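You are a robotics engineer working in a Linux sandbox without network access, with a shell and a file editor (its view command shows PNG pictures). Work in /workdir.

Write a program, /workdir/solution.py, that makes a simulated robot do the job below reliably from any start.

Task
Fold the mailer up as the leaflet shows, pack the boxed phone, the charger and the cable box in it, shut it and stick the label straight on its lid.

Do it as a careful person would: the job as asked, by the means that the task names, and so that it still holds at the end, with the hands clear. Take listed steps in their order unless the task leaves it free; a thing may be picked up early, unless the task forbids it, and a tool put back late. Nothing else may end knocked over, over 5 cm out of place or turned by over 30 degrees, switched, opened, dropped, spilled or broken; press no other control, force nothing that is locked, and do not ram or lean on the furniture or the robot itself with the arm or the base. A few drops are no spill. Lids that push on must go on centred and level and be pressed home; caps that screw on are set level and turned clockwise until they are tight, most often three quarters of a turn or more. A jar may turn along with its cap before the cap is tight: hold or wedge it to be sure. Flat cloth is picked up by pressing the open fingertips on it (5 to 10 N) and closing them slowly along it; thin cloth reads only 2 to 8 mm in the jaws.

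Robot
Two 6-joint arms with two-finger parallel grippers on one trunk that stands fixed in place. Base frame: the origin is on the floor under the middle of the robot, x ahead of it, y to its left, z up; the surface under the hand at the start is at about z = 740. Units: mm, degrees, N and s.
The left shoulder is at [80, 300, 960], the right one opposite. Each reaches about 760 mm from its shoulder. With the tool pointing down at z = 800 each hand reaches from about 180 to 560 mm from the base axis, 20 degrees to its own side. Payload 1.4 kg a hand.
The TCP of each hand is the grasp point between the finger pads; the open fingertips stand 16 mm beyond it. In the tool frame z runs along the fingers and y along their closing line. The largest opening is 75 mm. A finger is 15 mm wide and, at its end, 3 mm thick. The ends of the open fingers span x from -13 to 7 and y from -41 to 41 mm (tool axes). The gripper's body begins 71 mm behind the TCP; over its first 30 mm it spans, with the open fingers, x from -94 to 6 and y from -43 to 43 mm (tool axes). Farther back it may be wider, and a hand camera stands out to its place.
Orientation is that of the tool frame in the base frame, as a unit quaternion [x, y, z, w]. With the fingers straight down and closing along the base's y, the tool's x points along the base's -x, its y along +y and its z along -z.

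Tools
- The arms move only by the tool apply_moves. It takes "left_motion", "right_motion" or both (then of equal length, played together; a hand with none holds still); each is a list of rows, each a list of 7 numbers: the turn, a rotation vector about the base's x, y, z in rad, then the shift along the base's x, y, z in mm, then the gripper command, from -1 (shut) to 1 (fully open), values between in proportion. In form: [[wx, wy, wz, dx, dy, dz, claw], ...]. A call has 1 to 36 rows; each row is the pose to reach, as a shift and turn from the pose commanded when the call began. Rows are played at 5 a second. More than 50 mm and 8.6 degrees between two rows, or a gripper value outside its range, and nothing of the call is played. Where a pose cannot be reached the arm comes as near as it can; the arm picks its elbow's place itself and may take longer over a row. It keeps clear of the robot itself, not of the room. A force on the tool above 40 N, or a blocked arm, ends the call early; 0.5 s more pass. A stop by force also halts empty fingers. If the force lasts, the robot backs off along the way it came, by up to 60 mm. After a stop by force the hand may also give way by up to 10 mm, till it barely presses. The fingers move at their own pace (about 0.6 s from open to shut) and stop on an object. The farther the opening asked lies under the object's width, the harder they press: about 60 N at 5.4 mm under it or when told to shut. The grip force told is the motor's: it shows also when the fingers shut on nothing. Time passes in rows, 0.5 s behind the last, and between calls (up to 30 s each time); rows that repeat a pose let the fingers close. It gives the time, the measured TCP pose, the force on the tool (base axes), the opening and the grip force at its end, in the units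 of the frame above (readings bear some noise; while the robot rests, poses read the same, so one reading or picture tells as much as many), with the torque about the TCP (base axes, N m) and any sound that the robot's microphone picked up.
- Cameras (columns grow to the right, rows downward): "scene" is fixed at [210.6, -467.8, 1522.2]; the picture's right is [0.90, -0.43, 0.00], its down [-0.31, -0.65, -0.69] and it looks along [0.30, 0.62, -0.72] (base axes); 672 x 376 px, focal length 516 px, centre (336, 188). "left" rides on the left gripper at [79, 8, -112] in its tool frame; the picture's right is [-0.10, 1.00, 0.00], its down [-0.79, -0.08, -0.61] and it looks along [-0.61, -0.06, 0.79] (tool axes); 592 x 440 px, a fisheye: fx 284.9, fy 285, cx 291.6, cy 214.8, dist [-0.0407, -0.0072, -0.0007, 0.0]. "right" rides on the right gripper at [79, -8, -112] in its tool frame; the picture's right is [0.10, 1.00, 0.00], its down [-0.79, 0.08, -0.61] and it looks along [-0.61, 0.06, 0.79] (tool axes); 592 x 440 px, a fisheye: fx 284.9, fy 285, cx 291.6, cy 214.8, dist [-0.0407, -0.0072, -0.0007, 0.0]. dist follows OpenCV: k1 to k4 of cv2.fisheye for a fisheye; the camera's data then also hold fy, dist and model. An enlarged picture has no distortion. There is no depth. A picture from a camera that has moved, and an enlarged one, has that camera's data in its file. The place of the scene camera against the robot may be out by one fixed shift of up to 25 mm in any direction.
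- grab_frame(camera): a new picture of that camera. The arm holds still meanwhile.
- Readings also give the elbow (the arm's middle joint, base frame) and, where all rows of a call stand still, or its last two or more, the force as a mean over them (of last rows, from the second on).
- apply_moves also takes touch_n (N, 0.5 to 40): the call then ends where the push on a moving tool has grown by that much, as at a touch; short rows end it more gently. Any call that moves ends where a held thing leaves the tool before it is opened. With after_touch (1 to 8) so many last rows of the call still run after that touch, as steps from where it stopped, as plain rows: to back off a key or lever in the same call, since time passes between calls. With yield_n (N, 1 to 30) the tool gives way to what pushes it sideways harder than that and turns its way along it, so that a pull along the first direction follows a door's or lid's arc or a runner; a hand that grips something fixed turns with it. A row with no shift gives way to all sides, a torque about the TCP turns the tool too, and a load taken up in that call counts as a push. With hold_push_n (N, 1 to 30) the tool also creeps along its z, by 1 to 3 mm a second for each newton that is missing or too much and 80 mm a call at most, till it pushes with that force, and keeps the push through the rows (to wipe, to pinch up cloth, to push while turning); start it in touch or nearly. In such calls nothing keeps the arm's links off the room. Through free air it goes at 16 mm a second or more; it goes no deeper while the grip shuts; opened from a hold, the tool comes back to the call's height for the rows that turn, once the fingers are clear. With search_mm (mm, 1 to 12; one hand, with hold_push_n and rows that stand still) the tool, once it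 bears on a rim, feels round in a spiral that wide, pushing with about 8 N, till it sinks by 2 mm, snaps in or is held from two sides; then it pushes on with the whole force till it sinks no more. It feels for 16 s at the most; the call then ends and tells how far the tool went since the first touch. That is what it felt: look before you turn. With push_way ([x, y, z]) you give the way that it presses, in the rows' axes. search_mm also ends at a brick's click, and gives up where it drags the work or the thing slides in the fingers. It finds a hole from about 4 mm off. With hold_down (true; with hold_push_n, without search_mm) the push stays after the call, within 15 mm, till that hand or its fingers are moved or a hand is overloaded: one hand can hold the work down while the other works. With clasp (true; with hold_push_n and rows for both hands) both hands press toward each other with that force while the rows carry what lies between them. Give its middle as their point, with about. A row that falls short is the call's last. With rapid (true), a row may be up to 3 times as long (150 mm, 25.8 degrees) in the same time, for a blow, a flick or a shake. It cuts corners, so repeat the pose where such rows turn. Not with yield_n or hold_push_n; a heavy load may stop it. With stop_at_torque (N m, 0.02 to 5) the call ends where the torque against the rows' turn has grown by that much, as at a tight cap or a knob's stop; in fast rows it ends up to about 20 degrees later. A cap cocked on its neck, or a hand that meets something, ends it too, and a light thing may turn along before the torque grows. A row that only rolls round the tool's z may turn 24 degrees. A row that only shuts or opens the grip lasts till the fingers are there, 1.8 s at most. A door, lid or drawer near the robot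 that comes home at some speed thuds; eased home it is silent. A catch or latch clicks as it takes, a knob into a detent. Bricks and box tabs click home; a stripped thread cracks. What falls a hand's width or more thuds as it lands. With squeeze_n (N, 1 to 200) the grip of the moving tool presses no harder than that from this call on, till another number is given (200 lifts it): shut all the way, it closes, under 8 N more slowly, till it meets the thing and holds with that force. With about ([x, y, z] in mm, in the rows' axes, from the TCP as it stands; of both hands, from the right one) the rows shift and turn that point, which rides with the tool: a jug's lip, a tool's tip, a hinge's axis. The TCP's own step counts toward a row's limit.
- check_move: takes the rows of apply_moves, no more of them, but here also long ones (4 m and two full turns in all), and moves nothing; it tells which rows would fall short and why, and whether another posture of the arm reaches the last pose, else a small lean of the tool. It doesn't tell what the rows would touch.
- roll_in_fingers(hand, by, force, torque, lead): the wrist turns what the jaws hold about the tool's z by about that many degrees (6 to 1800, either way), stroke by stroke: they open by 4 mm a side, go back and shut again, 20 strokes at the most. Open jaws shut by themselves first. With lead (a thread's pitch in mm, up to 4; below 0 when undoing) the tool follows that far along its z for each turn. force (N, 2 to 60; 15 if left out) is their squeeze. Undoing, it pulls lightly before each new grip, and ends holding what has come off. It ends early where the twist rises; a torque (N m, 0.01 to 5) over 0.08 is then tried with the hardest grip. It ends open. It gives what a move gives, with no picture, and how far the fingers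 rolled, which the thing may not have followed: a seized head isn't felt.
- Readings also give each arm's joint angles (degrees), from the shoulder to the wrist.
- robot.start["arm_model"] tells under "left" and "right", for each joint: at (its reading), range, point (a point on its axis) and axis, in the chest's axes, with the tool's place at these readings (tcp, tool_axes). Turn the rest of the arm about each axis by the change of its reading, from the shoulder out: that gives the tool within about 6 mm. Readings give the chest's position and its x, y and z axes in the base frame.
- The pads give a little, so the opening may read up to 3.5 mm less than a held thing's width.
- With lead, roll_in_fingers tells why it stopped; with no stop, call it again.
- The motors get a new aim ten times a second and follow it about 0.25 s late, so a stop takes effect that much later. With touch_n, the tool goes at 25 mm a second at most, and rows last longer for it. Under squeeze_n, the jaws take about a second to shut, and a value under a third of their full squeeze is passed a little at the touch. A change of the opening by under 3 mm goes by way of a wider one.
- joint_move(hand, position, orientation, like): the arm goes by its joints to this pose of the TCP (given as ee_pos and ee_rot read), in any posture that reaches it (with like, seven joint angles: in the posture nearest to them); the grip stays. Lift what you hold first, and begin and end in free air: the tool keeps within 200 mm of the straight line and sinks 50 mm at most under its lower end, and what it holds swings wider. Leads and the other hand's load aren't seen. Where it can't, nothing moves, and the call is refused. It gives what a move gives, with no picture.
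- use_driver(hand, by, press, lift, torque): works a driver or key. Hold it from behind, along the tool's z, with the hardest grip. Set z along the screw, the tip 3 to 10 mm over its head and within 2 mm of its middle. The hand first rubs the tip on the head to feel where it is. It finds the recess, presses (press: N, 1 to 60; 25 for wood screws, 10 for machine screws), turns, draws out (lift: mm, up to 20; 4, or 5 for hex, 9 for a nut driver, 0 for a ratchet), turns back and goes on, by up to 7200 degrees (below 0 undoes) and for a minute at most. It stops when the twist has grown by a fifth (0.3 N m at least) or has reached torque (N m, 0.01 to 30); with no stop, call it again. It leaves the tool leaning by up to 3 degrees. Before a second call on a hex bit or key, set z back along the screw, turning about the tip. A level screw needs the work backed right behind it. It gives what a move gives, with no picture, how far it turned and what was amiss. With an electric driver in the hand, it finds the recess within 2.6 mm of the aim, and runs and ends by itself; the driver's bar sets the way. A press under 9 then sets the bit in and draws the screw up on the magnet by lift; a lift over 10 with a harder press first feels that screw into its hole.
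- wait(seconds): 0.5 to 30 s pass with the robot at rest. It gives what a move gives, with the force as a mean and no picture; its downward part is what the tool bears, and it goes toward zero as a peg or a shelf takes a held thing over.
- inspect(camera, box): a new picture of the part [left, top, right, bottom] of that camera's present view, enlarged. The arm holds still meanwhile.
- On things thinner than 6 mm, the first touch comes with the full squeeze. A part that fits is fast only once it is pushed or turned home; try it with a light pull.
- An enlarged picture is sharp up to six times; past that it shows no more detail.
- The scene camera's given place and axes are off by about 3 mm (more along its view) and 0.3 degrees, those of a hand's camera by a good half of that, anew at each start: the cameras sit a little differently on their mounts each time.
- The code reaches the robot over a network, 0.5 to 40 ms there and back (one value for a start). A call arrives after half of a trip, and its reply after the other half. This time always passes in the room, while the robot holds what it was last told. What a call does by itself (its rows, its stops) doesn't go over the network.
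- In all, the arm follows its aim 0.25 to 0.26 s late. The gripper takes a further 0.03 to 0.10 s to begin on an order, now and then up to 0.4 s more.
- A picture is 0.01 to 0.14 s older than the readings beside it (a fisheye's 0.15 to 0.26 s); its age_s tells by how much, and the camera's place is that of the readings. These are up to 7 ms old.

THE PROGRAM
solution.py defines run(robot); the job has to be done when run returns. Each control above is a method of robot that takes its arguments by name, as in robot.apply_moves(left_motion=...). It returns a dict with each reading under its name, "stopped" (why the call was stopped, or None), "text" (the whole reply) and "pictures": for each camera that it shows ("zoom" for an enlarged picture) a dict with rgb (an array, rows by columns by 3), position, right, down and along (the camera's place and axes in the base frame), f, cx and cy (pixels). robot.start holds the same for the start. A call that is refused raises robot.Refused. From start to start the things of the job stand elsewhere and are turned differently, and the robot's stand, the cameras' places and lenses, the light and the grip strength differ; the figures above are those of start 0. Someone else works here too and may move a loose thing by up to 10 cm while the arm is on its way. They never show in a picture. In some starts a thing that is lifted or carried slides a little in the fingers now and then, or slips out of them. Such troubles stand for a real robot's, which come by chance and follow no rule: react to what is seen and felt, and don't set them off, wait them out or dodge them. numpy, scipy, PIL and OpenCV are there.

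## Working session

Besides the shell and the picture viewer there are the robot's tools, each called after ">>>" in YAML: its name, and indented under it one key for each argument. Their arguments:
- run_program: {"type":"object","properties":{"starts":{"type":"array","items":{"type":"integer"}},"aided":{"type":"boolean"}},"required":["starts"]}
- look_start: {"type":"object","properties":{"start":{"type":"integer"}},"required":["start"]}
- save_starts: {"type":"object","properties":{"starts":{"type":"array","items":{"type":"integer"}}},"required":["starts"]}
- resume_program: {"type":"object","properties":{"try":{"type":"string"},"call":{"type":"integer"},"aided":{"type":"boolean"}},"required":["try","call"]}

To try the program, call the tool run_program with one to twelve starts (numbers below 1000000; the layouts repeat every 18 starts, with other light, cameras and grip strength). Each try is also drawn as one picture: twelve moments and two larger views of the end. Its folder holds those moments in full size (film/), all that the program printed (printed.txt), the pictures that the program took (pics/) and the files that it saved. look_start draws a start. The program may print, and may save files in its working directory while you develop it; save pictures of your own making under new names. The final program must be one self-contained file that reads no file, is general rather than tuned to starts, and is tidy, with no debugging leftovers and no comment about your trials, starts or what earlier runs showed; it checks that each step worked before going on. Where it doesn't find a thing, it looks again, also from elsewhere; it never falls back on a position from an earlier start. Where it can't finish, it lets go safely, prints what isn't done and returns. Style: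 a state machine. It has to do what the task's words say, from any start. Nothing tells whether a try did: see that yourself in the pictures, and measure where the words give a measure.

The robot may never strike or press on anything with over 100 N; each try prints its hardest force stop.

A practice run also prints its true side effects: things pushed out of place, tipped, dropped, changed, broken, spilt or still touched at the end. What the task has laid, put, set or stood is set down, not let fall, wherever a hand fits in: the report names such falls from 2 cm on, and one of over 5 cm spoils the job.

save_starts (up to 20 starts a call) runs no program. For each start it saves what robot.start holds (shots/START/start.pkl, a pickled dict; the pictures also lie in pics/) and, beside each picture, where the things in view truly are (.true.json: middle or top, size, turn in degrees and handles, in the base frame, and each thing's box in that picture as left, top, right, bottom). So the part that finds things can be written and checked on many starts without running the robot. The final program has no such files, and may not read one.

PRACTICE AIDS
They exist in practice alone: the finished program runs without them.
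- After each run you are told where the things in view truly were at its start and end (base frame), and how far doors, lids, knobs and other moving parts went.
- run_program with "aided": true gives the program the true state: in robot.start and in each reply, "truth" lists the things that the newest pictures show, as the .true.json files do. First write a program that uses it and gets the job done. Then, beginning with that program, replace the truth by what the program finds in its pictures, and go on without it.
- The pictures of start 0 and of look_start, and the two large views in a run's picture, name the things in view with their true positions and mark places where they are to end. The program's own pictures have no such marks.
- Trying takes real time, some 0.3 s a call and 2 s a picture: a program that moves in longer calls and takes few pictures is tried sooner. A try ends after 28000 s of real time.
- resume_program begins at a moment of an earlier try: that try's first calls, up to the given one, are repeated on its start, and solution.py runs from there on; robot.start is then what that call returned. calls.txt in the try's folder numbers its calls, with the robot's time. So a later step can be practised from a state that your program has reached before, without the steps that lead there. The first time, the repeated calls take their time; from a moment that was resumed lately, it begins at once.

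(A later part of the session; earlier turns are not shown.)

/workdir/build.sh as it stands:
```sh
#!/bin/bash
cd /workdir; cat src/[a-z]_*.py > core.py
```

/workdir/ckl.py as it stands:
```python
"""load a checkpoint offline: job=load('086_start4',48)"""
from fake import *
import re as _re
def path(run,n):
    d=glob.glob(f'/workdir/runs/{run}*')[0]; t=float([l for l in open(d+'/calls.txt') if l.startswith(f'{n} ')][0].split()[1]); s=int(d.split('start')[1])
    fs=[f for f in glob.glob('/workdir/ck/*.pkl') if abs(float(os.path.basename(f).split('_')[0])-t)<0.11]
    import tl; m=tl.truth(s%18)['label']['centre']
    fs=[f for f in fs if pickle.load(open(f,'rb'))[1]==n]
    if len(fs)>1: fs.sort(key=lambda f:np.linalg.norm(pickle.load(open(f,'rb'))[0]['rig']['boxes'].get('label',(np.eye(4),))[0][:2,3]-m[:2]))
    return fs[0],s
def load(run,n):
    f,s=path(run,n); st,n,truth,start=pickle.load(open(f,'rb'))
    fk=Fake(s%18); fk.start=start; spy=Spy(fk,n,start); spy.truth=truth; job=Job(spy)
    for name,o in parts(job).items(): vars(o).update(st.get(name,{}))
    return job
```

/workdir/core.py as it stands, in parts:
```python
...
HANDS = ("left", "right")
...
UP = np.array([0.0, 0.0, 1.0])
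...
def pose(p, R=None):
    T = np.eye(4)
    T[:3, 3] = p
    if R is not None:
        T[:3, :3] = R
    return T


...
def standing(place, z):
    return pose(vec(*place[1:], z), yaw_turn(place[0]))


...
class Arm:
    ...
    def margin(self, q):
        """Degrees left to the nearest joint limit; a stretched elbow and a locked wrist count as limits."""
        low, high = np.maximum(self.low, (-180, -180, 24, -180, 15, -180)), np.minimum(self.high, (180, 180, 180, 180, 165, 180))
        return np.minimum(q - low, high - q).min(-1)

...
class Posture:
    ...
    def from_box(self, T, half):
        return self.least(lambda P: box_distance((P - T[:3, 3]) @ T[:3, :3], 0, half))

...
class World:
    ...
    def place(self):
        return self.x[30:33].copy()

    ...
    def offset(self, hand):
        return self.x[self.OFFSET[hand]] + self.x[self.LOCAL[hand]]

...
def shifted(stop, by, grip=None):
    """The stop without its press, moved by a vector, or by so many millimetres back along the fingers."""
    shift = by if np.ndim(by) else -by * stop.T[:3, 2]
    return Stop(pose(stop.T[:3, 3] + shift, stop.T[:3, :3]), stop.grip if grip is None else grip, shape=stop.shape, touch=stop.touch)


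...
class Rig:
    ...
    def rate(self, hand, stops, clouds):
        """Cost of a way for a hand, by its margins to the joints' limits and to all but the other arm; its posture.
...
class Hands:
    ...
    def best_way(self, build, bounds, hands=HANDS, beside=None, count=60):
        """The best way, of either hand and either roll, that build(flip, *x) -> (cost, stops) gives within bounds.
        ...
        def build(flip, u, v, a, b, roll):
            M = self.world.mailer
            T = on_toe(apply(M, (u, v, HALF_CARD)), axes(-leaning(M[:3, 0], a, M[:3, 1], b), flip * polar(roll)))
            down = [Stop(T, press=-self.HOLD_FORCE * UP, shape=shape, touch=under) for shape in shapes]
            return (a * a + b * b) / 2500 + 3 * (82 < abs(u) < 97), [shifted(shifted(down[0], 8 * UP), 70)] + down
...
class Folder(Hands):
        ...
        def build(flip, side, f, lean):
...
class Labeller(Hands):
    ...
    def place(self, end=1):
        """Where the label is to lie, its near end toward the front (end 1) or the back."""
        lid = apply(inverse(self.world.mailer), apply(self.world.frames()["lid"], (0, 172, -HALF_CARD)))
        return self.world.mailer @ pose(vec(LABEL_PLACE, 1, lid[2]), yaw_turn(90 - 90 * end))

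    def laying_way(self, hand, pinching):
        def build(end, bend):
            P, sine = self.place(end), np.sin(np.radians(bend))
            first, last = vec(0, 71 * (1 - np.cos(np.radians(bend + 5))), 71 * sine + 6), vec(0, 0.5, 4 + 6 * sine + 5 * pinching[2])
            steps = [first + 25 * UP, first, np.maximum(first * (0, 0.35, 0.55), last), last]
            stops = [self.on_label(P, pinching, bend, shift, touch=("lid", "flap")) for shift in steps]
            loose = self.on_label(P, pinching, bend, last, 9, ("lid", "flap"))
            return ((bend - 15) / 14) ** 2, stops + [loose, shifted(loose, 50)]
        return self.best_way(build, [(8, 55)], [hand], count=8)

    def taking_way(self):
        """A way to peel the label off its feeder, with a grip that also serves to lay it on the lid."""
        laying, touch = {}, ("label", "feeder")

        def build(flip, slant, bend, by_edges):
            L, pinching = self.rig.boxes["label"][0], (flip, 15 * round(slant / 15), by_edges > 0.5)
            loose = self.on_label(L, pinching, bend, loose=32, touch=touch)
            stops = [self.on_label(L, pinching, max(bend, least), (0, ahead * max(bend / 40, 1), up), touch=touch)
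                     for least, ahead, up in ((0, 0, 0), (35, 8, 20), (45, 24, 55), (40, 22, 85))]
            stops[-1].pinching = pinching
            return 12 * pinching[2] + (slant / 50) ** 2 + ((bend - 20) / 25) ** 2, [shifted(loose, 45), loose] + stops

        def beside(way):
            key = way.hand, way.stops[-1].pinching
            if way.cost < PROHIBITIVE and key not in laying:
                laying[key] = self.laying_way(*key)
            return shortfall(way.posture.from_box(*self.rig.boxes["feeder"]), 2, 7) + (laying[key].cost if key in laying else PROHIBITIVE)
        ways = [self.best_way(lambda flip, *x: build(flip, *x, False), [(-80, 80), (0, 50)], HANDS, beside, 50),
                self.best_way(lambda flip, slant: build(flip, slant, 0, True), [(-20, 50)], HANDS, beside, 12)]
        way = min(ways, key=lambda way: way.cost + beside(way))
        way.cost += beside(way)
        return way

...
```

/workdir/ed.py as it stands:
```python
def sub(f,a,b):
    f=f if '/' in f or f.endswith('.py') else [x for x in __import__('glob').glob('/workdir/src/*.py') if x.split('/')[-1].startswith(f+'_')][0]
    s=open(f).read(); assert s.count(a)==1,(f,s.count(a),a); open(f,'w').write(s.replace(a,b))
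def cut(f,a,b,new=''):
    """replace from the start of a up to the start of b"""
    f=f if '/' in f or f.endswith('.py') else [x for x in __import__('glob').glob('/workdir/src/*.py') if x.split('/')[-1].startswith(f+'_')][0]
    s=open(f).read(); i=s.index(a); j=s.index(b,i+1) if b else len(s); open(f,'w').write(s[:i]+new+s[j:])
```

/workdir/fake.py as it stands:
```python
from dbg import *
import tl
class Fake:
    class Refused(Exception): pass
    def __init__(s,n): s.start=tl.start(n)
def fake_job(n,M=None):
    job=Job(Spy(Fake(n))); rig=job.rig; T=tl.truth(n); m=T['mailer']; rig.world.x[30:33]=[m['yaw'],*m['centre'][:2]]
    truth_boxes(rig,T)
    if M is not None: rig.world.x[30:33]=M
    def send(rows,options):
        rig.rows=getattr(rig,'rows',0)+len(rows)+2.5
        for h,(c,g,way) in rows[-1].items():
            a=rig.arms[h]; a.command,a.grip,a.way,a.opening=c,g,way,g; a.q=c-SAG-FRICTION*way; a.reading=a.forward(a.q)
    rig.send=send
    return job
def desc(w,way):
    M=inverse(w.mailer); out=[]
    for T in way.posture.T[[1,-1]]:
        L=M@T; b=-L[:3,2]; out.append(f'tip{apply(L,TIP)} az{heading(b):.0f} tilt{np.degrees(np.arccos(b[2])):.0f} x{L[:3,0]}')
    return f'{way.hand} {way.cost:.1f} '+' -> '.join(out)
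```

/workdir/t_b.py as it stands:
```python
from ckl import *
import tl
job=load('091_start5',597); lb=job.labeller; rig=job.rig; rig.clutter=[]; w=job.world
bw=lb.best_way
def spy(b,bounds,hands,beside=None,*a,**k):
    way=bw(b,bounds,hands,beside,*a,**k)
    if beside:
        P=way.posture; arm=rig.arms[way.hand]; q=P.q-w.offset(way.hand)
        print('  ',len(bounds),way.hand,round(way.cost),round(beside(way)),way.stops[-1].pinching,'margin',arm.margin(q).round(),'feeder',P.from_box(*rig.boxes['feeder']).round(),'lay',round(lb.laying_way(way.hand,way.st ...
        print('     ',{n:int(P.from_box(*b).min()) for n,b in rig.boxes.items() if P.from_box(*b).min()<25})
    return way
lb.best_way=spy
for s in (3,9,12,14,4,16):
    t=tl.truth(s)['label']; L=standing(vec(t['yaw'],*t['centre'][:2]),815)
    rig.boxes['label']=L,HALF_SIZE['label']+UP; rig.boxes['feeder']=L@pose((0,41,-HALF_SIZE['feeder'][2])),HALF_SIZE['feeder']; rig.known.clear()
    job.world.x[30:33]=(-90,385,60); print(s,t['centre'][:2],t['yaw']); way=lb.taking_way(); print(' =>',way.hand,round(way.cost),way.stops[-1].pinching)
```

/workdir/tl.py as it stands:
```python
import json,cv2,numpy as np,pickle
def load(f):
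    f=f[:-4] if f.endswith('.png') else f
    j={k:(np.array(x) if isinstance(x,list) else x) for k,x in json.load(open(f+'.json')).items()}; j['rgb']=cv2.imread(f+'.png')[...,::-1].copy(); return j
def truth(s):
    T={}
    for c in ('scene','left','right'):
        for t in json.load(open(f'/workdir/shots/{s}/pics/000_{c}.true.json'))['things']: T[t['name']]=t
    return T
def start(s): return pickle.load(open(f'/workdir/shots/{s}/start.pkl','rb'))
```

```bash
cd /workdir && python - <<'EOF'
from ed import *
sub('j','return self.best_way(build, [(8, 55)], [hand], count=8)','return self.best_way(build, [(5, 55)], [hand], count=24)')
sub('j','''        def build(flip, slant, bend, by_edges):
            L, pinching = self.rig.boxes["label"][0], (flip, 15 * round(slant / 15), by_edges > 0.5)
''','''        def build(flip, slant, bend, peel=1.0, by_edges=False):
            L, pinching = self.rig.boxes["label"][0], (flip, 7.5 * round(slant / 7.5), by_edges)
''')
sub('j','max(bend, least), (0, ahead','max(bend, peel * least), (0, ahead')
sub('j','''            return 12 * pinching[2] + (slant / 50) ** 2 + ((bend - 20) / 25) ** 2, [shifted(loose, 45), loose] + stops
''','''            return 12 * by_edges + 3 * (1 - peel) + (slant / 50) ** 2 + ((bend - 20) / 25) ** 2, [shifted(loose, 45), loose] + stops
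''')
sub('j','''        ways = [self.best_way(lambda flip, *x: build(flip, *x, False), [(-80, 80), (0, 50)], HANDS, beside, 50),
                self.best_way(lambda flip, slant: build(flip, slant, 0, True), [(-20, 50)], HANDS, beside, 12)]
''','''        ways = [self.best_way(build, [(-80, 80), (0, 50)], HANDS, beside, 50),
                self.best_way(lambda flip, slant, peel: build(flip, slant, 0, peel, True), [(-20, 50), (0, 1)], HANDS, beside, 40)]
''')
EOF
./build.sh; export OMP_NUM_THREADS=1; time python t_b.py
```

```text
3 [305.0, -404.0] -71.0
   2 right 3 116 (1, -37.5, False) margin [10. 21. 21. 19. 14.  9.] feeder [41.  9.  8. 16. 51. 81.] lay 116 q [-50.  35.  98.  79.  47.  -8.]
      {'crossbar': 24, 'label': 0, 'feeder': 8}
   2 right 15 0 (-1, 7.5, True) margin [44. 41. 41. 31. 16. 13.] feeder [42.  8.  8. 13. 47. 78.] lay 0 q [-11.  24.  99.  75. 101. -30.]
      {'crossbar': 15, 'label': 4, 'feeder': 8}
 => right 15 (-1, 7.5, True)
9 [255.0, -258.0] -81.0
   2 right 242 104 (1, -52.5, False) margin [28. 21. 21. 19. 18. 17.] feeder [33. 10.  2.  7. 41. 69.] lay 125 q [-40.  20. 136.  62.  32.  -6.]
      {'crossbar': -15, 'label': 0, 'feeder': 2}
   2 right 15 0 (-1, 7.5, True) margin [31. 25. 25. 32. 17. 14.] feeder [42.  8.  8. 13. 47. 78.] lay 0 q [ 12.  16. 111.  74.  89.   2.]
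      {'crossbar': 11, 'label': 4, 'feeder': 8}
 => right 16 (-1, 7.5, True)
12 [227.0, -164.0] -118.0
   2 left 216 100 (-1, 45.0, False) margin [10.  8.  8.  8.  9.  9.] feeder [36.  8.  6. 14. 46. 76.] lay 129 q [ 59.  36. 138. -48.  69. 110.]
      {'crossbar': 0, 'label': 1, 'feeder': 5}
   2 right 16 2 (-1, 0.0, True) margin [39. 34. 34. 31. 15. 12.] feeder [40.  8.  8. 13. 36. 76.] lay 2 q [ 15.  23. 113.  76.  65.  35.]
      {'crossbar': 7, 'label': 4, 'feeder': 8}
 => right 19 (-1, 0.0, True)
14 [224.0, -308.0] -119.0
   2 right 216 100 (-1, 45.0, False) margin [17. 28. 28. 25. 19. 13.] feeder [36.  8.  6. 14. 46. 76.] lay 419 q [ 43.  23. 125.  75. 131.  16.]
      {'crossbar': 0, 'label': 1, 'feeder': 5}
   2 right 221 100 (-1, 0.0, True) margin [31. 24. 24. 31. 17. 13.] feeder [40.  8.  8. 12. 47. 77.] lay 2 q [-12.  13. 118.  75.  83.  14.]
      {'crossbar': 3, 'label': 5, 'feeder': 8}
 => right 316 (-1, 45.0, False)
4 [356.0, -353.0] -58.0
   2 right 4 116 (1, -37.5, False) margin [ 6. 18. 18. 15. 11.  6.] feeder [42. 10.  8. 16. 51. 81.] lay 116 q [-36.  41.  89.  82.  42. -10.]
      {'label': 0, 'feeder': 8}
   2 right 13 0 (-1, 22.5, True) margin [42. 38. 38. 32. 15. 14.] feeder [46.  8.  8. 14. 48. 79.] lay 0 q [ -0.  27.  92.  74.  99. -32.]
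      {'label': 2, 'feeder': 8}
 => right 13 (-1, 22.5, True)
16 [566.0, -164.0] -86.0
   2 right 0 3 (-1, -7.5, False) margin [19. 23. 23. 39. 41. 40.] feeder [56. 17. 11. 19. 53. 83.] lay 3 q [ 28.  35. 146. -69. 104. -81.]
      {'label': 0, 'feeder': 10}
   2 right 15 0 (-1, 37.5, True) margin [66. 67. 67. 46. 21. 22.] feeder [50.  9.  9. 16. 48. 78.] lay 0 q [17. 56. 45. 64. 93. 11.]
      {'label': 1, 'feeder': 9}
 => right 3 (-1, -7.5, False)
real	0m18.278s
user	0m17.414s
sys	0m0.054s
```

```bash
cd /workdir && cat > t_c.py <<'EOF'
from ckl import *
import tl
job=load('091_start5',597); lb=job.labeller; rig=job.rig; rig.clutter=[]; w=job.world
bw=lb.best_way
def spy(b,bounds,hands,beside=None,*a,**k):
    if beside and bounds[1]==(0,1):
        for sl in (-15,-7.5,0,7.5):
            own,stops=b(-1,sl,0.3); c,P=rig.rate('right',stops,{}); q=P.q-w.offset('right')
            print(sl,round(c),'margin',rig.arms['right'].margin(q).round(),'feeder',P.from_box(*rig.boxes['feeder']).round(),'bar',P.from_box(*CROSSBAR).round(),'lay',round(lb.laying_way('right',stops[-1].pinching).cost))
    return bw(b,bounds,hands,beside,*a,**k)
lb.best_way=spy
for s in (12,14):
    t=tl.truth(s)['label']; L=standing(vec(t['yaw'],*t['centre'][:2]),815)
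    rig.boxes['label']=L,HALF_SIZE['label']+UP; rig.boxes['feeder']=L@pose((0,41,-HALF_SIZE['feeder'][2])),HALF_SIZE['feeder']; rig.known.clear()
    job.world.x[30:33]=(-90,385,60); print(s,t['centre'][:2],t['yaw']); way=lb.taking_way()
EOF
export OMP_NUM_THREADS=1; python t_c.py
```

```text
12 [227.0, -164.0] -118.0
-15 0 margin [35. 40. 40. 36. 25. 19.] feeder [36.  7.  7. 12. 46. 76.] bar [29. 22. 28. 31. 45. 44.] lay 430
-7.5 1 margin [37. 36. 36. 40. 29. 22.] feeder [38.  8.  8. 12. 47. 77.] bar [24. 16. 22. 31. 45. 43.] lay 430
0 3 margin [39. 34. 34. 41. 32. 25.] feeder [40.  8.  8. 13. 48. 78.] bar [15.  8. 13. 31. 45. 43.] lay 2
7.5 215 margin [37. 31. 31. 38. 35. 28.] feeder [42.  8.  8. 14. 49. 79.] bar [ 5. -2.  3. 24. 45. 43.] lay 0
14 [224.0, -308.0] -119.0
-15 0 margin [30. 35. 35. 30. 19. 13.] feeder [36.  7.  7. 12. 46. 76.] bar [26. 19. 25. 28. 42. 40.] lay 430
-7.5 2 margin [34. 30. 30. 35. 24. 17.] feeder [38.  8.  8. 12. 47. 77.] bar [21. 12. 18. 28. 42. 40.] lay 430
0 207 margin [31. 24. 24. 36. 28. 21.] feeder [40.  8.  8. 13. 48. 78.] bar [11.  4. 10. 28. 42. 40.] lay 2
7.5 220 margin [26. 19. 19. 30. 32. 25.] feeder [42.  8.  8. 14. 49. 79.] bar [ 2. -4.  0. 20. 41. 40.] lay 0
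```

```bash
cd /workdir && python - <<'EOF'
from ed import *
sub('j','return self.best_way(build, [(5, 55)], [hand], count=24)','return self.best_way(build, [(-8 if pinching[2] else 8, 55)], [hand], count=24)')
sub('j','P, sine = self.place(end), np.sin(np.radians(bend))','P, sine = self.place(end), np.sin(np.radians(max(bend, 0)))')
sub('j','steps = [first + 25 * UP, first, np.maximum(first * (0, 0.35, 0.55), last), last]','steps = [np.maximum(step, last) for step in (first + 25 * UP, first, first * (0, 0.35, 0.55), last)]')
EOF
./build.sh; export OMP_NUM_THREADS=1; python t_b.py | grep '=>'
```

```text
 => right 15 (-1, 7.5, True)
 => right 15 (-1, 0.0, True)
 => right 17 (-1, -7.5, True)
 => right 18 (-1, -7.5, True)
 => right 13 (-1, 30.0, True)
 => right 3 (-1, -7.5, False)
```

>>> run_program:
  starts: [3,4,9,12,14,16]
  aided: true

```text
start 3: the program ran to its end; ended at 66 s after 42 calls; force stops 0; side effects: none; picture: runs/093_start3/film.png
truly, at the start (base frame, mm): mailer middle [318.0, 62.0, 741.0], turned -132.0 degrees; boxed phone middle [343.0, 277.0, 750.0], turned -75.0 degrees; mailer inside top [321.0, 60.0, 743.0], turned -132.0 degrees; charger middle [567.0, 153.0, 753.0], turned 17.0 degrees; cable box middle [552.0, 239.0, 749.0], turned 54.0 degrees; label middle [305.0, -404.0, 815.0], turned -71.0 degrees; mailer right back ear middle [302.0, -83.0, 741.0], turned to 0.0 degrees (shut 90.0, open 0.0); mailer right lid wing middle [374.0, -133.0, 741.0], turned to 0.0 degrees (shut 90.0, open 0.0); mailer right outer wall middle [233.0, -31.0, 741.0], turned to -0.0 degrees (shut 90.0, open 0.0); mailer right wall top middle [211.0, -55.0, 741.0], turned to 0.0 degrees (shut 90.0, open 0.0); mailer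 back wall middle [383.0, 4.0, 741.0], turned to -0.0 degrees (shut 90.0, open 0.0); mailer right inner wall middle [189.0, -79.0, 741.0], turned to 0.0 degrees (shut 90.0, open 0.0); mailer lid middle [446.0, -54.0, 741.0], turned to -0.0 degrees (shut 90.0, open 0.0); mailer left front ear middle [334.0, 208.0, 741.0], turned to -0.0 degrees (shut 90.0, open 0.0); mailer tuck flap middle [506.0, -109.0, 741.0], turned to -0.0 degrees (shut 90.0, open 0.0); mailer right front ear middle [175.0, 33.0, 741.0], turned to -0.0 degrees (shut 90.0, open 0.0)
truly, at the end (base frame, mm): mailer middle [318.0, 62.0, 741.0], turned -132.0 degrees; boxed phone middle [343.0, 277.0, 750.0], turned -75.0 degrees; mailer inside top [321.0, 60.0, 743.0], turned -132.0 degrees; charger middle [567.0, 153.0, 753.0], turned 17.0 degrees; cable box middle [552.0, 239.0, 749.0], turned 54.0 degrees; label middle [305.0, -404.0, 815.0], turned -71.0 degrees; mailer back wall middle [383.0, 4.0, 741.0], turned to -0.0 degrees (shut 90.0, open 0.0); mailer front wall middle [254.0, 121.0, 741.0], turned to 0.0 degrees (shut 90.0, open 0.0); mailer right outer wall middle [233.0, -31.0, 741.0], turned to -0.0 degrees (shut 90.0, open 0.0); mailer left outer wall middle [403.0, 156.0, 741.0], turned to -0.0 degrees (shut 90.0, open 0.0); mailer right back ear middle [302.0, -83.0, 741.0], turned to 0.0 degrees (shut 90.0, open 0.0); mailer left back ear middle [461.0, 92.0, 741.0], turned to 0.0 degrees (shut 90.0, open 0.0); mailer lid middle [446.0, -54.0, 741.0], turned to -0.0 degrees (shut 90.0, open 0.0); mailer right wall top middle [211.0, -55.0, 741.0], turned to 0.0 degrees (shut 90.0, open 0.0); mailer left wall top middle [425.0, 180.0, 741.0], turned to 0.0 degrees (shut 90.0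, open 0.0); mailer right front ear middle [175.0, 33.0, 741.0], turned to -0.0 degrees (shut 90.0, open 0.0)
truly, parts that move: mailer right back ear turns from 90 (shut) to 0 (open) degrees: 0 at the start, 0 to 0 on the way, 0 at the end; mailer right lid wing turns from 90 (shut) to 0 (open) degrees: 0 at the start, 0 to 0 on the way, 0 at the end; mailer right outer wall turns from 90 (shut) to 0 (open) degrees: -0 at the start, -0 to -0 on the way, -0 at the end; mailer right wall top turns from 90 (shut) to 0 (open) degrees: 0 at the start, 0 to 0 on the way, 0 at the end; mailer back wall turns from 90 (shut) to 0 (open) degrees: -0 at the start, -0 to -0 on the way, -0 at the end; mailer right inner wall turns from 90 (shut) to 0 (open) degrees: 0 at the start, 0 to 0 on the way, 0 at the end; mailer lid turns from 90 (shut) to 0 (open) degrees: -0 at the start, -0 to -0 on the way, -0 at the end; mailer left front ear turns from 90 (shut) to 0 (open) degrees: -0 at the start, -0 to -0 on the way, -0 at the end
lay_label: the move fell short

start 4: the program ran to its end; ended at 84 s after 70 calls; force stops 0; side effects: wm label is still touched; picture: runs/093_start4/film.png
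truly, at the start (base frame, mm): mailer middle [271.0, -47.0, 741.0], turned -96.0 degrees; boxed phone middle [274.0, 269.0, 750.0], turned 97.0 degrees; mailer inside top [275.0, -47.0, 743.0], turned -96.0 degrees; charger middle [521.0, 208.0, 753.0], turned -2.0 degrees; cable box middle [400.0, 229.0, 749.0], turned 46.0 degrees; label middle [356.0, -353.0, 815.0], turned -58.0 degrees; mailer back wall middle [357.0, -56.0, 741.0], turned to -0.0 degrees (shut 90.0, open 0.0); mailer right back ear middle [343.0, -174.0, 741.0], turned to 0.0 degrees (shut 90.0, open 0.0); mailer right outer wall middle [257.0, -172.0, 741.0], turned to -0.0 degrees (shut 90.0, open 0.0); mailer left inner wall middle [292.0, 143.0, 741.0], turned to 0.0 degrees (shut 90.0, open 0.0); mailer lid middle [442.0, -66.0, 741.0], turned to -0.0 degrees (shut 90.0, open 0.0); mailer left wall top middle [288.0, 111.0, 741.0], turned to 0.0 degrees (shut 90.0, open 0.0); mailer right wall top middle [253.0, -205.0, 741.0], turned to 0.0 degrees (shut 90.0, open 0.0); mailer right lid wing middle [431.0, -172.0, 741.0], turned to 0.0 degrees (shut 90.0, open 0.0); mailer front wall middle [184.0, -37.0, 741.0], turned to 0.0 degrees (shut 90.0, open 0.0); mailer left outer wall middle [285.0, 79.0, 741.0], turned to -0.0 degrees (shut 90.0, open 0.0)
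truly, at the end (base frame, mm): mailer middle [271.0, -47.0, 741.0], turned -96.0 degrees; boxed phone middle [274.0, 269.0, 750.0], turned 97.0 degrees; mailer inside top [275.0, -47.0, 743.0], turned -96.0 degrees; charger middle [521.0, 208.0, 753.0], turned -2.0 degrees; cable box middle [400.0, 229.0, 749.0], turned 46.0 degrees; label middle [316.0, -387.0, 922.0], turned 18.0 degrees; label feeder middle [391.0, -331.0, 777.0], turned -58.0 degrees; mailer right inner wall middle [249.0, -237.0, 741.0], turned to 0.0 degrees (shut 90.0, open 0.0); mailer right wall top middle [253.0, -205.0, 741.0], turned to 0.0 degrees (shut 90.0, open 0.0); mailer right back ear middle [343.0, -174.0, 741.0], turned to 0.0 degrees (shut 90.0, open 0.0); mailer right outer wall middle [257.0, -172.0, 741.0], turned to -0.0 degrees (shut 90.0, open 0.0); air blower middle [207.0, -498.0, 797.0], turned -90.0 degrees; mailer right lid wing middle [431.0, -172.0, 741.0], turned to 0.0 degrees (shut 90.0, open 0.0); yellow cloth middle [339.0, -547.0, 760.0], its own corners [[409.0, -584.0, 749.0], [335.0, -547.0, 741.0], [280.0, -559.0, 757.0], [315.0, -488.0, 752.0]], 19% lying open; mailer right front ear middle [172.0, -155.0, 741.0], turned to -0.0 degrees (shut 90.0, open 0.0); dust brush middle [207.0, -564.0, 780.0], turned -90.0 degrees
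truly, parts that move: mailer back wall turns from 90 (shut) to 0 (open) degrees: -0 at the start, -0 to -0 on the way, -0 at the end; mailer right back ear turns from 90 (shut) to 0 (open) degrees: 0 at the start, 0 to 0 on the way, 0 at the end; mailer right outer wall turns from 90 (shut) to 0 (open) degrees: -0 at the start, -0 to -0 on the way, -0 at the end; mailer left inner wall turns from 90 (shut) to 0 (open) degrees: 0 at the start, 0 to 0 on the way, 0 at the end; mailer lid turns from 90 (shut) to 0 (open) degrees: -0 at the start, -0 to -0 on the way, -0 at the end; mailer left wall top turns from 90 (shut) to 0 (open) degrees: 0 at the start, 0 to 0 on the way, 0 at the end; mailer right wall top turns from 90 (shut) to 0 (open) degrees: 0 at the start, 0 to 0 on the way, 0 at the end; mailer right lid wing turns from 90 (shut) to 0 (open) degrees: 0 at the start, 0 to 0 on the way, 0 at the end
take_label: the label is not to be seen

start 9: the program ran to its end; ended at 49 s after 44 calls; force stops 0; side effects: wm label is still touched; wm label feed is still touched; picture: runs/093_start9/film.png
truly, at the start (base frame, mm): mailer middle [514.0, 127.0, 741.0], turned 69.0 degrees; boxed phone middle [287.0, 347.0, 750.0], turned -106.0 degrees; mailer inside top [510.0, 129.0, 743.0], turned 69.0 degrees; charger middle [438.0, 386.0, 753.0], turned -54.0 degrees; cable box middle [720.0, 365.0, 749.0], turned 127.0 degrees; label middle [255.0, -258.0, 815.0], turned -81.0 degrees; mailer left lid wing middle [313.0, 91.0, 741.0], turned to 0.0 degrees (shut 90.0, open 0.0); mailer left back ear middle [391.0, 48.0, 741.0], turned to 0.0 degrees (shut 90.0, open 0.0); mailer left inner wall middle [444.0, -51.0, 741.0],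 turned to 0.0 degrees (shut 90.0, open 0.0); mailer left wall top middle [456.0, -21.0, 741.0], turned to 0.0 degrees (shut 90.0, open 0.0); label feeder middle [295.0, -251.0, 777.0], turned -81.0 degrees; mailer left outer wall middle [468.0, 10.0, 741.0], turned to -0.0 degrees (shut 90.0, open 0.0); mailer tuck flap middle [277.0, 220.0, 741.0], turned to -0.0 degrees (shut 90.0, open 0.0); mailer right lid wing middle [391.0, 290.0, 741.0], turned to 0.0 degrees (shut 90.0, open 0.0); mailer lid middle [353.0, 190.0, 741.0], turned to -0.0 degrees (shut 90.0, open 0.0); mailer back wall middle [432.0, 159.0, 741.0], turned to -0.0 degrees (shut 90.0, open 0.0)
truly, at the end (base frame, mm): mailer middle [514.0, 127.0, 741.0], turned 69.0 degrees; boxed phone middle [287.0, 347.0, 750.0], turned -106.0 degrees; mailer inside top [510.0, 129.0, 743.0], turned 69.0 degrees; charger middle [438.0, 386.0, 753.0], turned -54.0 degrees; cable box middle [720.0, 365.0, 749.0], turned 127.0 degrees; label middle [259.0, -255.0, 825.0], turned -81.0 degrees; label feeder middle [295.0, -251.0, 777.0], turned -81.0 degrees; mailer back wall middle [432.0, 159.0, 741.0], turned to -0.0 degrees (shut 90.0, open 0.0); air blower middle [257.0, -398.0, 797.0], turned -90.0 degrees; mailer lid middle [353.0, 190.0, 741.0], turned to -0.0 degrees (shut 90.0, open 0.0); mailer right back ear middle [477.0, 269.0, 741.0], turned to 0.0 degrees (shut 90.0, open 0.0); mailer left back ear middle [391.0, 48.0, 741.0], turned to 0.0 degrees (shut 90.0, open 0.0); mailer right outer wall middle [560.0, 245.0, 741.0], turned to -0.0 degrees (shut 90.0, open 0.0); mailer left outer wall middle [468.0, 10.0, 741.0], turned to -0.0 degrees (shut 90.0, open 0.0); mailer front wall middle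 [594.0, 96.0, 741.0], turned to 0.0 degrees (shut 90.0, open 0.0); mailer right lid wing middle [391.0, 290.0, 741.0], turned to 0.0 degrees (shut 90.0, open 0.0)
truly, parts that move: mailer left lid wing turns from 90 (shut) to 0 (open) degrees: 0 at the start, 0 to 0 on the way, 0 at the end; mailer left back ear turns from 90 (shut) to 0 (open) degrees: 0 at the start, 0 to 0 on the way, 0 at the end; mailer left inner wall turns from 90 (shut) to 0 (open) degrees: 0 at the start, 0 to 0 on the way, 0 at the end; mailer left wall top turns from 90 (shut) to 0 (open) degrees: 0 at the start, 0 to 0 on the way, 0 at the end; mailer left outer wall turns from 90 (shut) to 0 (open) degrees: -0 at the start, -0 to -0 on the way, -0 at the end; mailer tuck flap turns from 90 (shut) to 0 (open) degrees: -0 at the start, -0 to -0 on the way, -0 at the end; mailer right lid wing turns from 90 (shut) to 0 (open) degrees: 0 at the start, 0 to 0 on the way, 0 at the end; mailer lid turns from 90 (shut) to 0 (open) degrees: -0 at the start, -0 to -0 on the way, -0 at the end
take_label: there is no free way for the right hand

start 12: the program ran to its end; ended at 127 s after 80 calls; force stops 0; side effects: wm label is still touched; picture: runs/093_start12/film.png
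truly, at the start (base frame, mm): mailer middle [263.0, 167.0, 741.0], turned -84.0 degrees; boxed phone middle [473.0, 369.0, 750.0], turned -78.0 degrees; mailer inside top [267.0, 167.0, 743.0], turned -84.0 degrees; charger middle [415.0, 500.0, 753.0], turned 158.0 degrees; cable box middle [643.0, 395.0, 749.0], turned 166.0 degrees; label middle [227.0, -164.0, 815.0], turned -118.0 degrees; mailer right outer wall middle [276.0, 42.0, 741.0], turned to -0.0 degrees (shut 90.0, open 0.0); mailer right wall top middle [279.0, 9.0, 741.0], turned to 0.0 degrees (shut 90.0, open 0.0); mailer right inner wall middle [282.0, -23.0, 741.0], turned to 0.0 degrees (shut 90.0, open 0.0); mailer left back ear middle [337.0, 293.0, 741.0], turned to 0.0 degrees (shut 90.0, open 0.0); mailer right front ear middle [190.0, 41.0, 741.0], turned to -0.0 degrees (shut 90.0, open 0.0); mailer left inner wall middle [244.0, 357.0, 741.0], turned to 0.0 degrees (shut 90.0, open 0.0); mailer right back ear middle [360.0, 58.0, 741.0], turned to 0.0 degrees (shut 90.0, open 0.0); mailer left wall top middle [248.0, 325.0, 741.0], turned to 0.0 degrees (shut 90.0, open 0.0); mailer left outer wall middle [251.0, 292.0, 741.0], turned to -0.0 degrees (shut 90.0, open 0.0); mailer left lid wing middle [425.0, 290.0, 741.0], turned to 0.0 degrees (shut 90.0, open 0.0)
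truly, at the end (base frame, mm): mailer middle [267.0, 161.0, 742.0], turned -84.0 degrees; boxed phone middle [473.0, 369.0, 750.0], turned -78.0 degrees; mailer inside top [271.0, 162.0, 743.0], turned -84.0 degrees; charger middle [415.0, 500.0, 753.0], turned 158.0 degrees; cable box middle [643.0, 395.0, 749.0], turned 166.0 degrees; label middle [321.0, 76.0, 899.0], turned -86.0 degrees; mailer back wall middle [353.0, 171.0, 742.0], turned to -0.0 degrees (shut 90.0, open 0.0); mailer right outer wall middle [280.0, 36.0, 742.0], turned to 0.0 degrees (shut 90.0, open 0.0); mailer right back ear middle [364.0, 53.0, 742.0], turned to -0.0 degrees (shut 90.0, open 0.0); mailer right wall top middle [283.0, 3.0, 742.0], turned to -0.0 degrees (shut 90.0, open 0.0); mailer front wall middle [180.0, 152.0, 742.0], turned to 0.0 degrees (shut 90.0, open 0.0); mailer right front ear middle [194.0, 35.0, 742.0], turned to 0.0 degrees (shut 90.0, open 0.0); mailer right inner wall middle [287.0, -29.0, 742.0], turned to -0.0 degrees (shut 90.0, open 0.0); mailer lid middle [438.0, 179.0, 742.0], turned to 0.1 degrees (shut 90.0, open 0.0); mailer right lid wing middle [450.0, 73.0, 742.0], turned to 0.0 degrees (shut 90.0, open 0.0); mailer left back ear middle [340.0, 288.0, 742.0], turned to 0.0 degrees (shut 90.0, open 0.0)
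truly, parts that move: mailer right outer wall turns from 90 (shut) to 0 (open) degrees: -0 at the start, -0 to -0 on the way, 0 at the end; mailer right wall top turns from 90 (shut) to 0 (open) degrees: 0 at the start, 0 to 0 on the way, -0 at the end; mailer right inner wall turns from 90 (shut) to 0 (open) degrees: 0 at the start, 0 to 0 on the way, -0 at the end; mailer left back ear turns from 90 (shut) to 0 (open) degrees: 0 at the start, 0 to 0 on the way, 0 at the end; mailer right front ear turns from 90 (shut) to 0 (open) degrees: -0 at the start, -0 to -0 on the way, 0 at the end; mailer left inner wall turns from 90 (shut) to 0 (open) degrees: 0 at the start, 0 to 0 on the way, 0 at the end; mailer right back ear turns from 90 (shut) to 0 (open) degrees: 0 at the start, -0.2 to 0 on the way, -0 at the end; mailer left wall top turns from 90 (shut) to 0 (open) degrees: 0 at the start, 0 to 0 on the way, 0 at the end
 [321  76 899 -86  95]

start 14: the program ran to its end; ended at 84 s after 62 calls; force stops 0; side effects: wm label is still touched; wm label feed is still touched; picture: runs/093_start14/film.png
truly, at the start (base frame, mm): mailer middle [352.0, -63.0, 741.0], turned 14.0 degrees; boxed phone middle [299.0, 326.0, 750.0], turned -86.0 degrees; mailer inside top [351.0, -59.0, 743.0], turned 14.0 degrees; charger middle [501.0, 255.0, 753.0], turned -21.0 degrees; cable box middle [525.0, 396.0, 749.0], turned -116.0 degrees; label middle [224.0, -308.0, 815.0], turned -119.0 degrees; mailer front wall middle [373.0, -147.0, 741.0], turned to 0.0 degrees (shut 90.0, open 0.0); mailer left outer wall middle [229.0, -93.0, 741.0], turned to -0.0 degrees (shut 90.0, open 0.0); mailer left front ear middle [257.0, -174.0,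 741.0], turned to -0.0 degrees (shut 90.0, open 0.0); mailer left wall top middle [198.0, -101.0, 741.0], turned to -0.0 degrees (shut 90.0, open 0.0); mailer tuck flap middle [291.0, 184.0, 741.0], turned to -0.0 degrees (shut 90.0, open 0.0); mailer back wall middle [331.0, 22.0, 741.0], turned to -0.0 degrees (shut 90.0, open 0.0); mailer left back ear middle [216.0, -8.0, 741.0], turned to 0.0 degrees (shut 90.0, open 0.0); mailer left inner wall middle [166.0, -108.0, 741.0], turned to 0.0 degrees (shut 90.0, open 0.0); mailer right front ear middle [487.0, -117.0, 741.0], turned to -0.0 degrees (shut 90.0, open 0.0); mailer lid middle [310.0, 105.0, 741.0], turned to -0.0 degrees (shut 90.0, open 0.0)
truly, at the end (base frame, mm): mailer middle [352.0, -63.0, 741.0], turned 14.0 degrees; boxed phone middle [299.0, 326.0, 750.0], turned -86.0 degrees; mailer inside top [351.0, -59.0, 743.0], turned 14.0 degrees; charger middle [501.0, 255.0, 753.0], turned -21.0 degrees; cable box middle [525.0, 396.0, 749.0], turned -116.0 degrees; label middle [226.0, -313.0, 824.0], turned -119.0 degrees; label feeder middle [260.0, -328.0, 777.0], turned -119.0 degrees; air blower middle [207.0, -448.0, 797.0], turned -90.0 degrees; mailer left front ear middle [257.0, -174.0, 741.0], turned to -0.0 degrees (shut 90.0, open 0.0); mailer left inner wall middle [166.0, -108.0, 741.0], turned to 0.0 degrees (shut 90.0, open 0.0); mailer left wall top middle [198.0, -101.0, 741.0], turned to -0.0 degrees (shut 90.0, open 0.0); mailer left outer wall middle [229.0, -93.0, 741.0], turned to -0.0 degrees (shut 90.0, open 0.0); dust brush middle [207.0, -514.0, 780.0], turned -90.0 degrees; mailer front wall middle [373.0, -147.0, 741.0], turned to 0.0 degrees (shut 90.0, open 0.0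); yellow cloth middle [339.0, -497.0, 760.0], its own corners [[409.0, -534.0, 749.0], [335.0, -497.0, 741.0], [280.0, -509.0, 757.0], [315.0, -438.0, 752.0]], 19% lying open; spray bottle middle [207.0, -580.0, 796.0], turned -90.0 degrees
truly, parts that move: mailer front wall turns from 90 (shut) to 0 (open) degrees: 0 at the start, 0 to 0 on the way, 0 at the end; mailer left outer wall turns from 90 (shut) to 0 (open) degrees: -0 at the start, -0 to -0 on the way, -0 at the end; mailer left front ear turns from 90 (shut) to 0 (open) degrees: -0 at the start, -0 to -0 on the way, -0 at the end; mailer left wall top turns from 90 (shut) to 0 (open) degrees: -0 at the start, -0 to -0 on the way, -0 at the end; mailer tuck flap turns from 90 (shut) to 0 (open) degrees: -0 at the start, -0 to -0 on the way, -0 at the end; mailer back wall turns from 90 (shut) to 0 (open) degrees: -0 at the start, -0 to -0 on the way, -0 at the end; mailer left back ear turns from 90 (shut) to 0 (open) degrees: 0 at the start, 0 to 0 on the way, 0 at the end; mailer left inner wall turns from 90 (shut) to 0 (open) degrees: 0 at the start, 0 to 0 on the way, 0 at the end
take_label: the fingers have missed the label

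start 16: the program ran to its end; ended at 107 s after 57 calls; force stops 0; side effects: none; picture: runs/093_start16/film.png
truly, at the start (base frame, mm): mailer middle [467.0, 133.0, 741.0], turned -100.0 degrees; boxed phone middle [614.0, 490.0, 750.0], turned -148.0 degrees; mailer inside top [471.0, 132.0, 743.0], turned -100.0 degrees; charger middle [382.0, 364.0, 753.0], turned -105.0 degrees; cable box middle [728.0, 330.0, 749.0], turned 109.0 degrees; label middle [566.0, -164.0, 815.0], turned -86.0 degrees; mailer left front ear middle [403.0, 264.0, 741.0], turned to -0.0 degrees (shut 90.0, open 0.0); mailer right front ear middle [362.0, 31.0, 741.0], turned to -0.0 degrees (shut 90.0, open 0.0); mailer front wall middle [382.0, 148.0, 741.0], turned to 0.0 degrees (shut 90.0, open 0.0); mailer right inner wall middle [434.0, -55.0, 741.0], turned to 0.0 degrees (shut 90.0, open 0.0); mailer left outer wall middle [489.0, 257.0, 741.0], turned to -0.0 degrees (shut 90.0, open 0.0); mailer right wall top middle [440.0, -24.0, 741.0], turned to 0.0 degrees (shut 90.0, open 0.0); mailer left wall top middle [494.0, 289.0, 741.0], turned to 0.0 degrees (shut 90.0, open 0.0); mailer right outer wall middle [446.0, 9.0, 741.0], turned to -0.0 degrees (shut 90.0, open 0.0); mailer left inner wall middle [500.0, 321.0, 741.0], turned to 0.0 degrees (shut 90.0, open 0.0); mailer left back ear middle [572.0, 235.0, 741.0], turned to 0.0 degrees (shut 90.0, open 0.0)
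truly, at the end (base frame, mm): mailer middle [465.0, 133.0, 742.0], turned -100.0 degrees; boxed phone middle [614.0, 490.0, 750.0], turned -148.0 degrees; mailer inside top [469.0, 132.0, 743.0], turned -100.0 degrees; charger middle [382.0, 364.0, 753.0], turned -105.0 degrees; cable box middle [728.0, 330.0, 749.0], turned 109.0 degrees; label middle [385.0, 22.0, 743.0], turned -92.0 degrees; mailer right front ear middle [360.0, 31.0, 742.0], turned to -0.0 degrees (shut 90.0, open 0.0); mailer front wall middle [379.0, 148.0, 742.0], turned to 0.0 degrees (shut 90.0, open 0.0); mailer right outer wall middle [443.0, 8.0, 742.0], turned to -0.0 degrees (shut 90.0, open 0.0); mailer right wall top middle [437.0, -24.0, 741.0], turned to 0.0 degrees (shut 90.0, open 0.0); mailer right inner wall middle [431.0, -56.0, 742.0], turned to 0.0 degrees (shut 90.0, open 0.0); mailer right back ear middle [528.0, 1.0, 742.0], turned to 0.0 degrees (shut 90.0, open 0.0); mailer left outer wall middle [487.0, 257.0, 742.0], turned to 0.0 degrees (shut 90.0, open 0.0); mailer left front ear middle [401.0, 264.0, 742.0], turned to 0.0 degrees (shut 90.0, open 0.0); mailer left wall top middle [493.0, 289.0, 742.0], turned to -0.0 degrees (shut 90.0, open 0.0); mailer left back ear middle [570.0, 234.0, 742.0], turned to 0.0 degrees (shut 90.0, open 0.0)
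truly, parts that move: mailer left front ear turns from 90 (shut) to 0 (open) degrees: -0 at the start, -0 to -0 on the way, 0 at the end; mailer right front ear turns from 90 (shut) to 0 (open) degrees: -0 at the start, -0.1 to -0 on the way, -0 at the end; mailer front wall turns from 90 (shut) to 0 (open) degrees: 0 at the start, 0 to 0 on the way, 0 at the end; mailer right inner wall turns from 90 (shut) to 0 (open) degrees: 0 at the start, 0 to 0 on the way, 0 at the end; mailer left outer wall turns from 90 (shut) to 0 (open) degrees: -0 at the start, -0 to -0 on the way, 0 at the end; mailer right wall top turns from 90 (shut) to 0 (open) degrees: 0 at the start, 0 to 0 on the way, 0 at the end; mailer left wall top turns from 90 (shut) to 0 (open) degrees: 0 at the start, 0 to 0 on the way, -0 at the end; mailer right outer wall turns from 90 (shut) to 0 (open) degrees: -0 at the start, -0 to 0.1 on the way, -0 at the end
 [385  22 743 -92   0]
```

```bash
cd /workdir; for s in 3 4 9 12 14 16; do echo "== $s"; cut -c1-200 runs/093_start$s/out.txt; done; echo; cut -c1-150 runs/093_start12/log.txt | sed -n '20,70p'
```

```text
== 3
survey:  m-132,318,62 d[-1 -1 -0]   CK21 t20 c5
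 take right 15 6 (-1, 0.0, True) [ 305 -404  815  -71    0] seen [ -70.  297. -411.] 26
STOPPED 29 stopped in row 5 (right hand): the held thing left the tool; the commanded pose is now the measured one
 taken 50.8 [ 305 -404  815  -71    0]
take_label:  m-132,318,62 d[-1 -1 -0]   CK33 t41 c8
lay_label: the move fell short
lay_label: the move fell short
lay_label: the move fell short
== 4
survey:  m-96,271,-47 d[0 4 -2]   CK21 t19 c5
 take right 10 6 (1, 15.0, False) [ 356 -353  815  -58    0] seen [ -57.  357. -354.] 26
 taken 0.0 [ 367 -341  878  -57   53]
take_label:  m-96,271,-47 d[0 4 -2]   CK34 t43 c9
lay_label: the label is not in the fingers
take_label: the label is not to be seen
take_label: the label is not to be seen
== 9
survey:  m69,514,127 d[0 1 3]   CK21 t20 c4
 take right 15 6 (-1, 0.0, True) [ 255 -258  815  -81    0] seen [ -80.  258. -259.] 26
take_label: the move fell short
 take right 15 6 (-1, 0.0, True) [ 255 -258  815  -81    0] seen [ -79.  255. -257.] 33
take_label: the move fell short
 take right 15 6 (-1, 0.0, True) [ 255 -258  815  -81    0] seen [ -80.  258. -259.] 40
take_label: the fingers have missed the label
take_label: there is no free way for the right hand
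== 12
survey: not found: cable box
 take right 16 6 (-1, -7.5, True) [ 227 -164  815 -118    0] seen [-120.  220. -166.] 25
STOPPED 29 stopped in row 6 (right hand): the held thing left the tool; the commanded pose is now the measured one
 taken 49.7 [ 209 -181  865  -43   85]
lay_label: the label is not in the fingers
 take left 11 6 (1, 45.0, False) [ 265 -132  815   36  180] seen [-146.  264. -142.] 52
 taken 0.2 [ 272 -144  876   39  132]
smooth_label: the label is not on the lid
 [321  76 899 -86  95]
== 14
survey:  m14,352,-63 d[0 -13 9]   CK21 t20 c4
take_label: the label is out of reach
 take right 23 6 (-1, -22.5, True) [ 224 -308  815 -119    0] seen [-118.  208. -297.] 29
STOPPED 35 stopped in row 6 (right hand): the held thing left the tool; the commanded pose is now the measured one
 taken 51.0 [ 225 -308  815 -120    0]
lay_label: the label is not in the fingers
 take right 19 6 (-1, -15.0, True) [ 225 -308  815 -120    0] seen [-119.  210. -298.] 57
take_label: the fingers have missed the label
== 16
survey:  m-100,467,133 d[-0 5 -5]   CK21 t20 c4
 take right 7 6 (-1, 22.5, False) [ 566 -164  815  -86    0] seen [ -86.  562. -168.] 29
 taken 0.3 [ 578 -163  873  -86   44]
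take_label:  m-100,467,133 d[-0 5 -5]   CK35 t53 c10
lay_label:  m-100,465,133 d[-0 6 -4]   CK52 t95 c12
smooth_label: there is no free way for the right hand
 [385  22 743 -92   0]

34 t46 fly<travel L[70.5 98.5 220.3] e[-0.7 0.6 -0.1] felt[0 0 1] F8 | m[263, 167][-84, 0]
  track 35  261/292 d[-3 12 -4] 
36 t47 fly<travel L[69.1 84.1 212.1] e[0.7 0.4 2.4] felt[0 -1 -1] F6 | m[263, 167][-84, 0]
  track 37  286/304 d[-3 11 -3] 
38 t49 fly<travel L[74.4 74.6 212.5] e[0.8 0.9 2.4] felt[0 0 -1] F6 | m[263, 167][-84, 0]
  track 39  274/298 d[-3 11 -3] 
40 t51 fly<travel L[82. 62.3 214.3] e[0.5 0.5 1.7] felt[0 0 0] F6 | m[263, 167][-84, 0]
  track 41  260/298 d[-3 11 -3] 
42 t52 let_go<let R[143.1 78.5 33.9] e[-4.6 6.6 3.4] felt[0 0 -1] F2 o71.8/0 | m[263, 167][-84, 0]
43 t54 withdraw<let_go R[146.5 88.6 93.9] e[1.9 1.2 0.7] felt[0 0 -1] F13 o71.8/0 | m[263, 167][-84, 0]
===== take_label
44 t58 fly<travel L[196.5 -121.7 210.7] e[-0.9 -2.9 -3.4] felt[1 1 0] F3 | m[263, 167][-84, 0]
47 t64 fly<park R[459.9 22. 170.3] e[4.4 0.4 -2.7] felt[-1 0 2] F7 o71.8/0 | m[263, 167][-84, 0]
48 t70 fly<travel L[231.2 -22.4 89.9] e[-2.6 -3.6 -5. ] felt[-2 0 1] F3 o32.0/0 | m[263, 167][-84, 0]
50 t73 fly<travel R[397.3 -58.8 211.7] e[0.8 -2.3 0.3] felt[-1 0 -1] F4 | m[263, 167][-84, 0]
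53 t75 taken<take_label L[276.5 -36.6 72.5] e[0.4 -0.2 -1. ] felt[-3 0 1] F6 o32.0/0 | m[263, 167][-84, 0]
54 t76 settle<taken L[277.6 -34.4 73.3] e[1.5 2. -0.2] felt[-1 -1 0] F6 o32.0/0 | m[263, 167][-84, 0]
55 t77 settle<taken L[277.1 -37.4 72.7] e[1. -1. -0.8] felt[-2 0 1] F5 o32.0/0 | m[263, 167][-84, 0]
56 t78 settle<taken L[276.7 -36.5 73.2] e[0.6 -0.1 -0.3] felt[-2 0 1] F5 o32.0/0 | m[263, 167][-84, 0]
57 t80 taken<take_label L[283. -32.8 83.9] e[7. 3.6 10.4] felt[-2 0 0] F2 | m[263, 167][-84, 0]
58 t85 taken<take_label L[295.7 -26.4 155.6] e[-0.3 -1.9 -2.9] felt[-2 0 1] F7 | m[263, 167][-84, 0]
===== lay_label
60 t88 fly<travel L[142.1 105.5 87.2] e[-1.7 -1.8 -1.9] felt[-1 -1 1] F6 | m[263, 167][-84, 0]
61 t91 fly<travel R[170.5 115. 207. ] e[-4.6 5.3 -0.3] felt[1 -1 0] F10 | m[263, 167][-84, 0]
  track 62  130/133 d[-3 11 -3] 
63 t96 fly<travel R[166.4 129.8 59.8] e[2.7 -1.5 -1.3] felt[0 0 0] F2 | m[263, 167][-84, 0]
64 t98 lay<lay_label L[146.8 113.5 77.1] e[-0.8 -0.7 -1.8] felt[-2 -3 3] F5 | m[263, 167][-84, 0]
65 t99 settle<lay L[149. 114.7 79. ] e[1.4 0.5 0.1] felt[-3 -3 3] F6 | m[263, 167][-84, 0]
66 t104 lay<lay_label L[149.1 88.9 12.4] e[3.2 7.7 12.5] felt[1 -1 -3] F7 | m[267, 160][-84, 0]
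67 t106 lay<lay_label R[152.2 130.6 13. ] e[2.2 -0.9 -0. ] felt[0 0 1] F9 | m[267, 160][-84, 0]
68 t106 land<lay R[149.1 134.9 11.9] e[-0.9 3.4 4.4] felt[0 -1 0] F7 | m[267, 160][-84, 0]
69 t109 land<lay R[153.4 127.5 -7.4] e[3.4 -4. -6.4] felt[0 0 -4] F9 | m[267, 160][-84, 0]
70 t110 lay<lay_label L[152.2 89. 10.6] e[6.3 7.8 10.7] felt[-3 -3 1] F6 o8.5/0 R[153.6 127.3 -7.9] e[3.6 -4.2 -6.9] felt[0 0 -4] F10 | m[267, 160][-8
71 t114 lay<lay_label L[126.2 69.4 11.6] e[-0.5 -2.8 -1.5] felt[-1 -1 1] F7 o8.5/0 R[153.6 127.3 -7.9] e[3.6 -4.2 -6.9] felt[0 0 -4] F9 | m[267, 161][
72 t115 lay<lay_label L[109. 59.6 27.7] e[-0.4 -2.3 -0.4] felt[-1 -2 2] F7 o8.5/0 R[153.6 127.3 -7.9] e[3.6 -4.2 -6.8] felt[0 0 -4] F11 | m[267, 161][
73 t118 lay<lay_label R[166.3 130.8 57.1] e[2.7 -0.6 -4. ] felt[0 0 1] F2 | m[267, 161][-84, 0]
===== smooth_label
74 t121 fly<travel R[180.4 105.3 144.4] e[3.4 -1.8 -4.1] felt[0 0 0] F9 | m[267, 161][-84, 0]
  track 75  205/206 d[-3 10 -2] 
76 t122 let_go<let L[103.3 55. 27.5] e[-0.3 -4.2 -0.6] felt[-1 -1 1] F2 o30.6/0 | m[267, 161][-84, 0]
77 t124 withdraw<let_go L[57.7 32.1 60.4] e[0.4 -1.6 0.8] felt[-1 -1 0] F5 o30.6/0 | m[267, 161][-84, 0]
78 t127 fly<travel R[94.5 49. 168.8] e[2. -1.5 -5.3] felt[0 0 1] F9 | m[267, 161][-84, 0]
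  track 80  350/366 d[-1 7 -5] 
```

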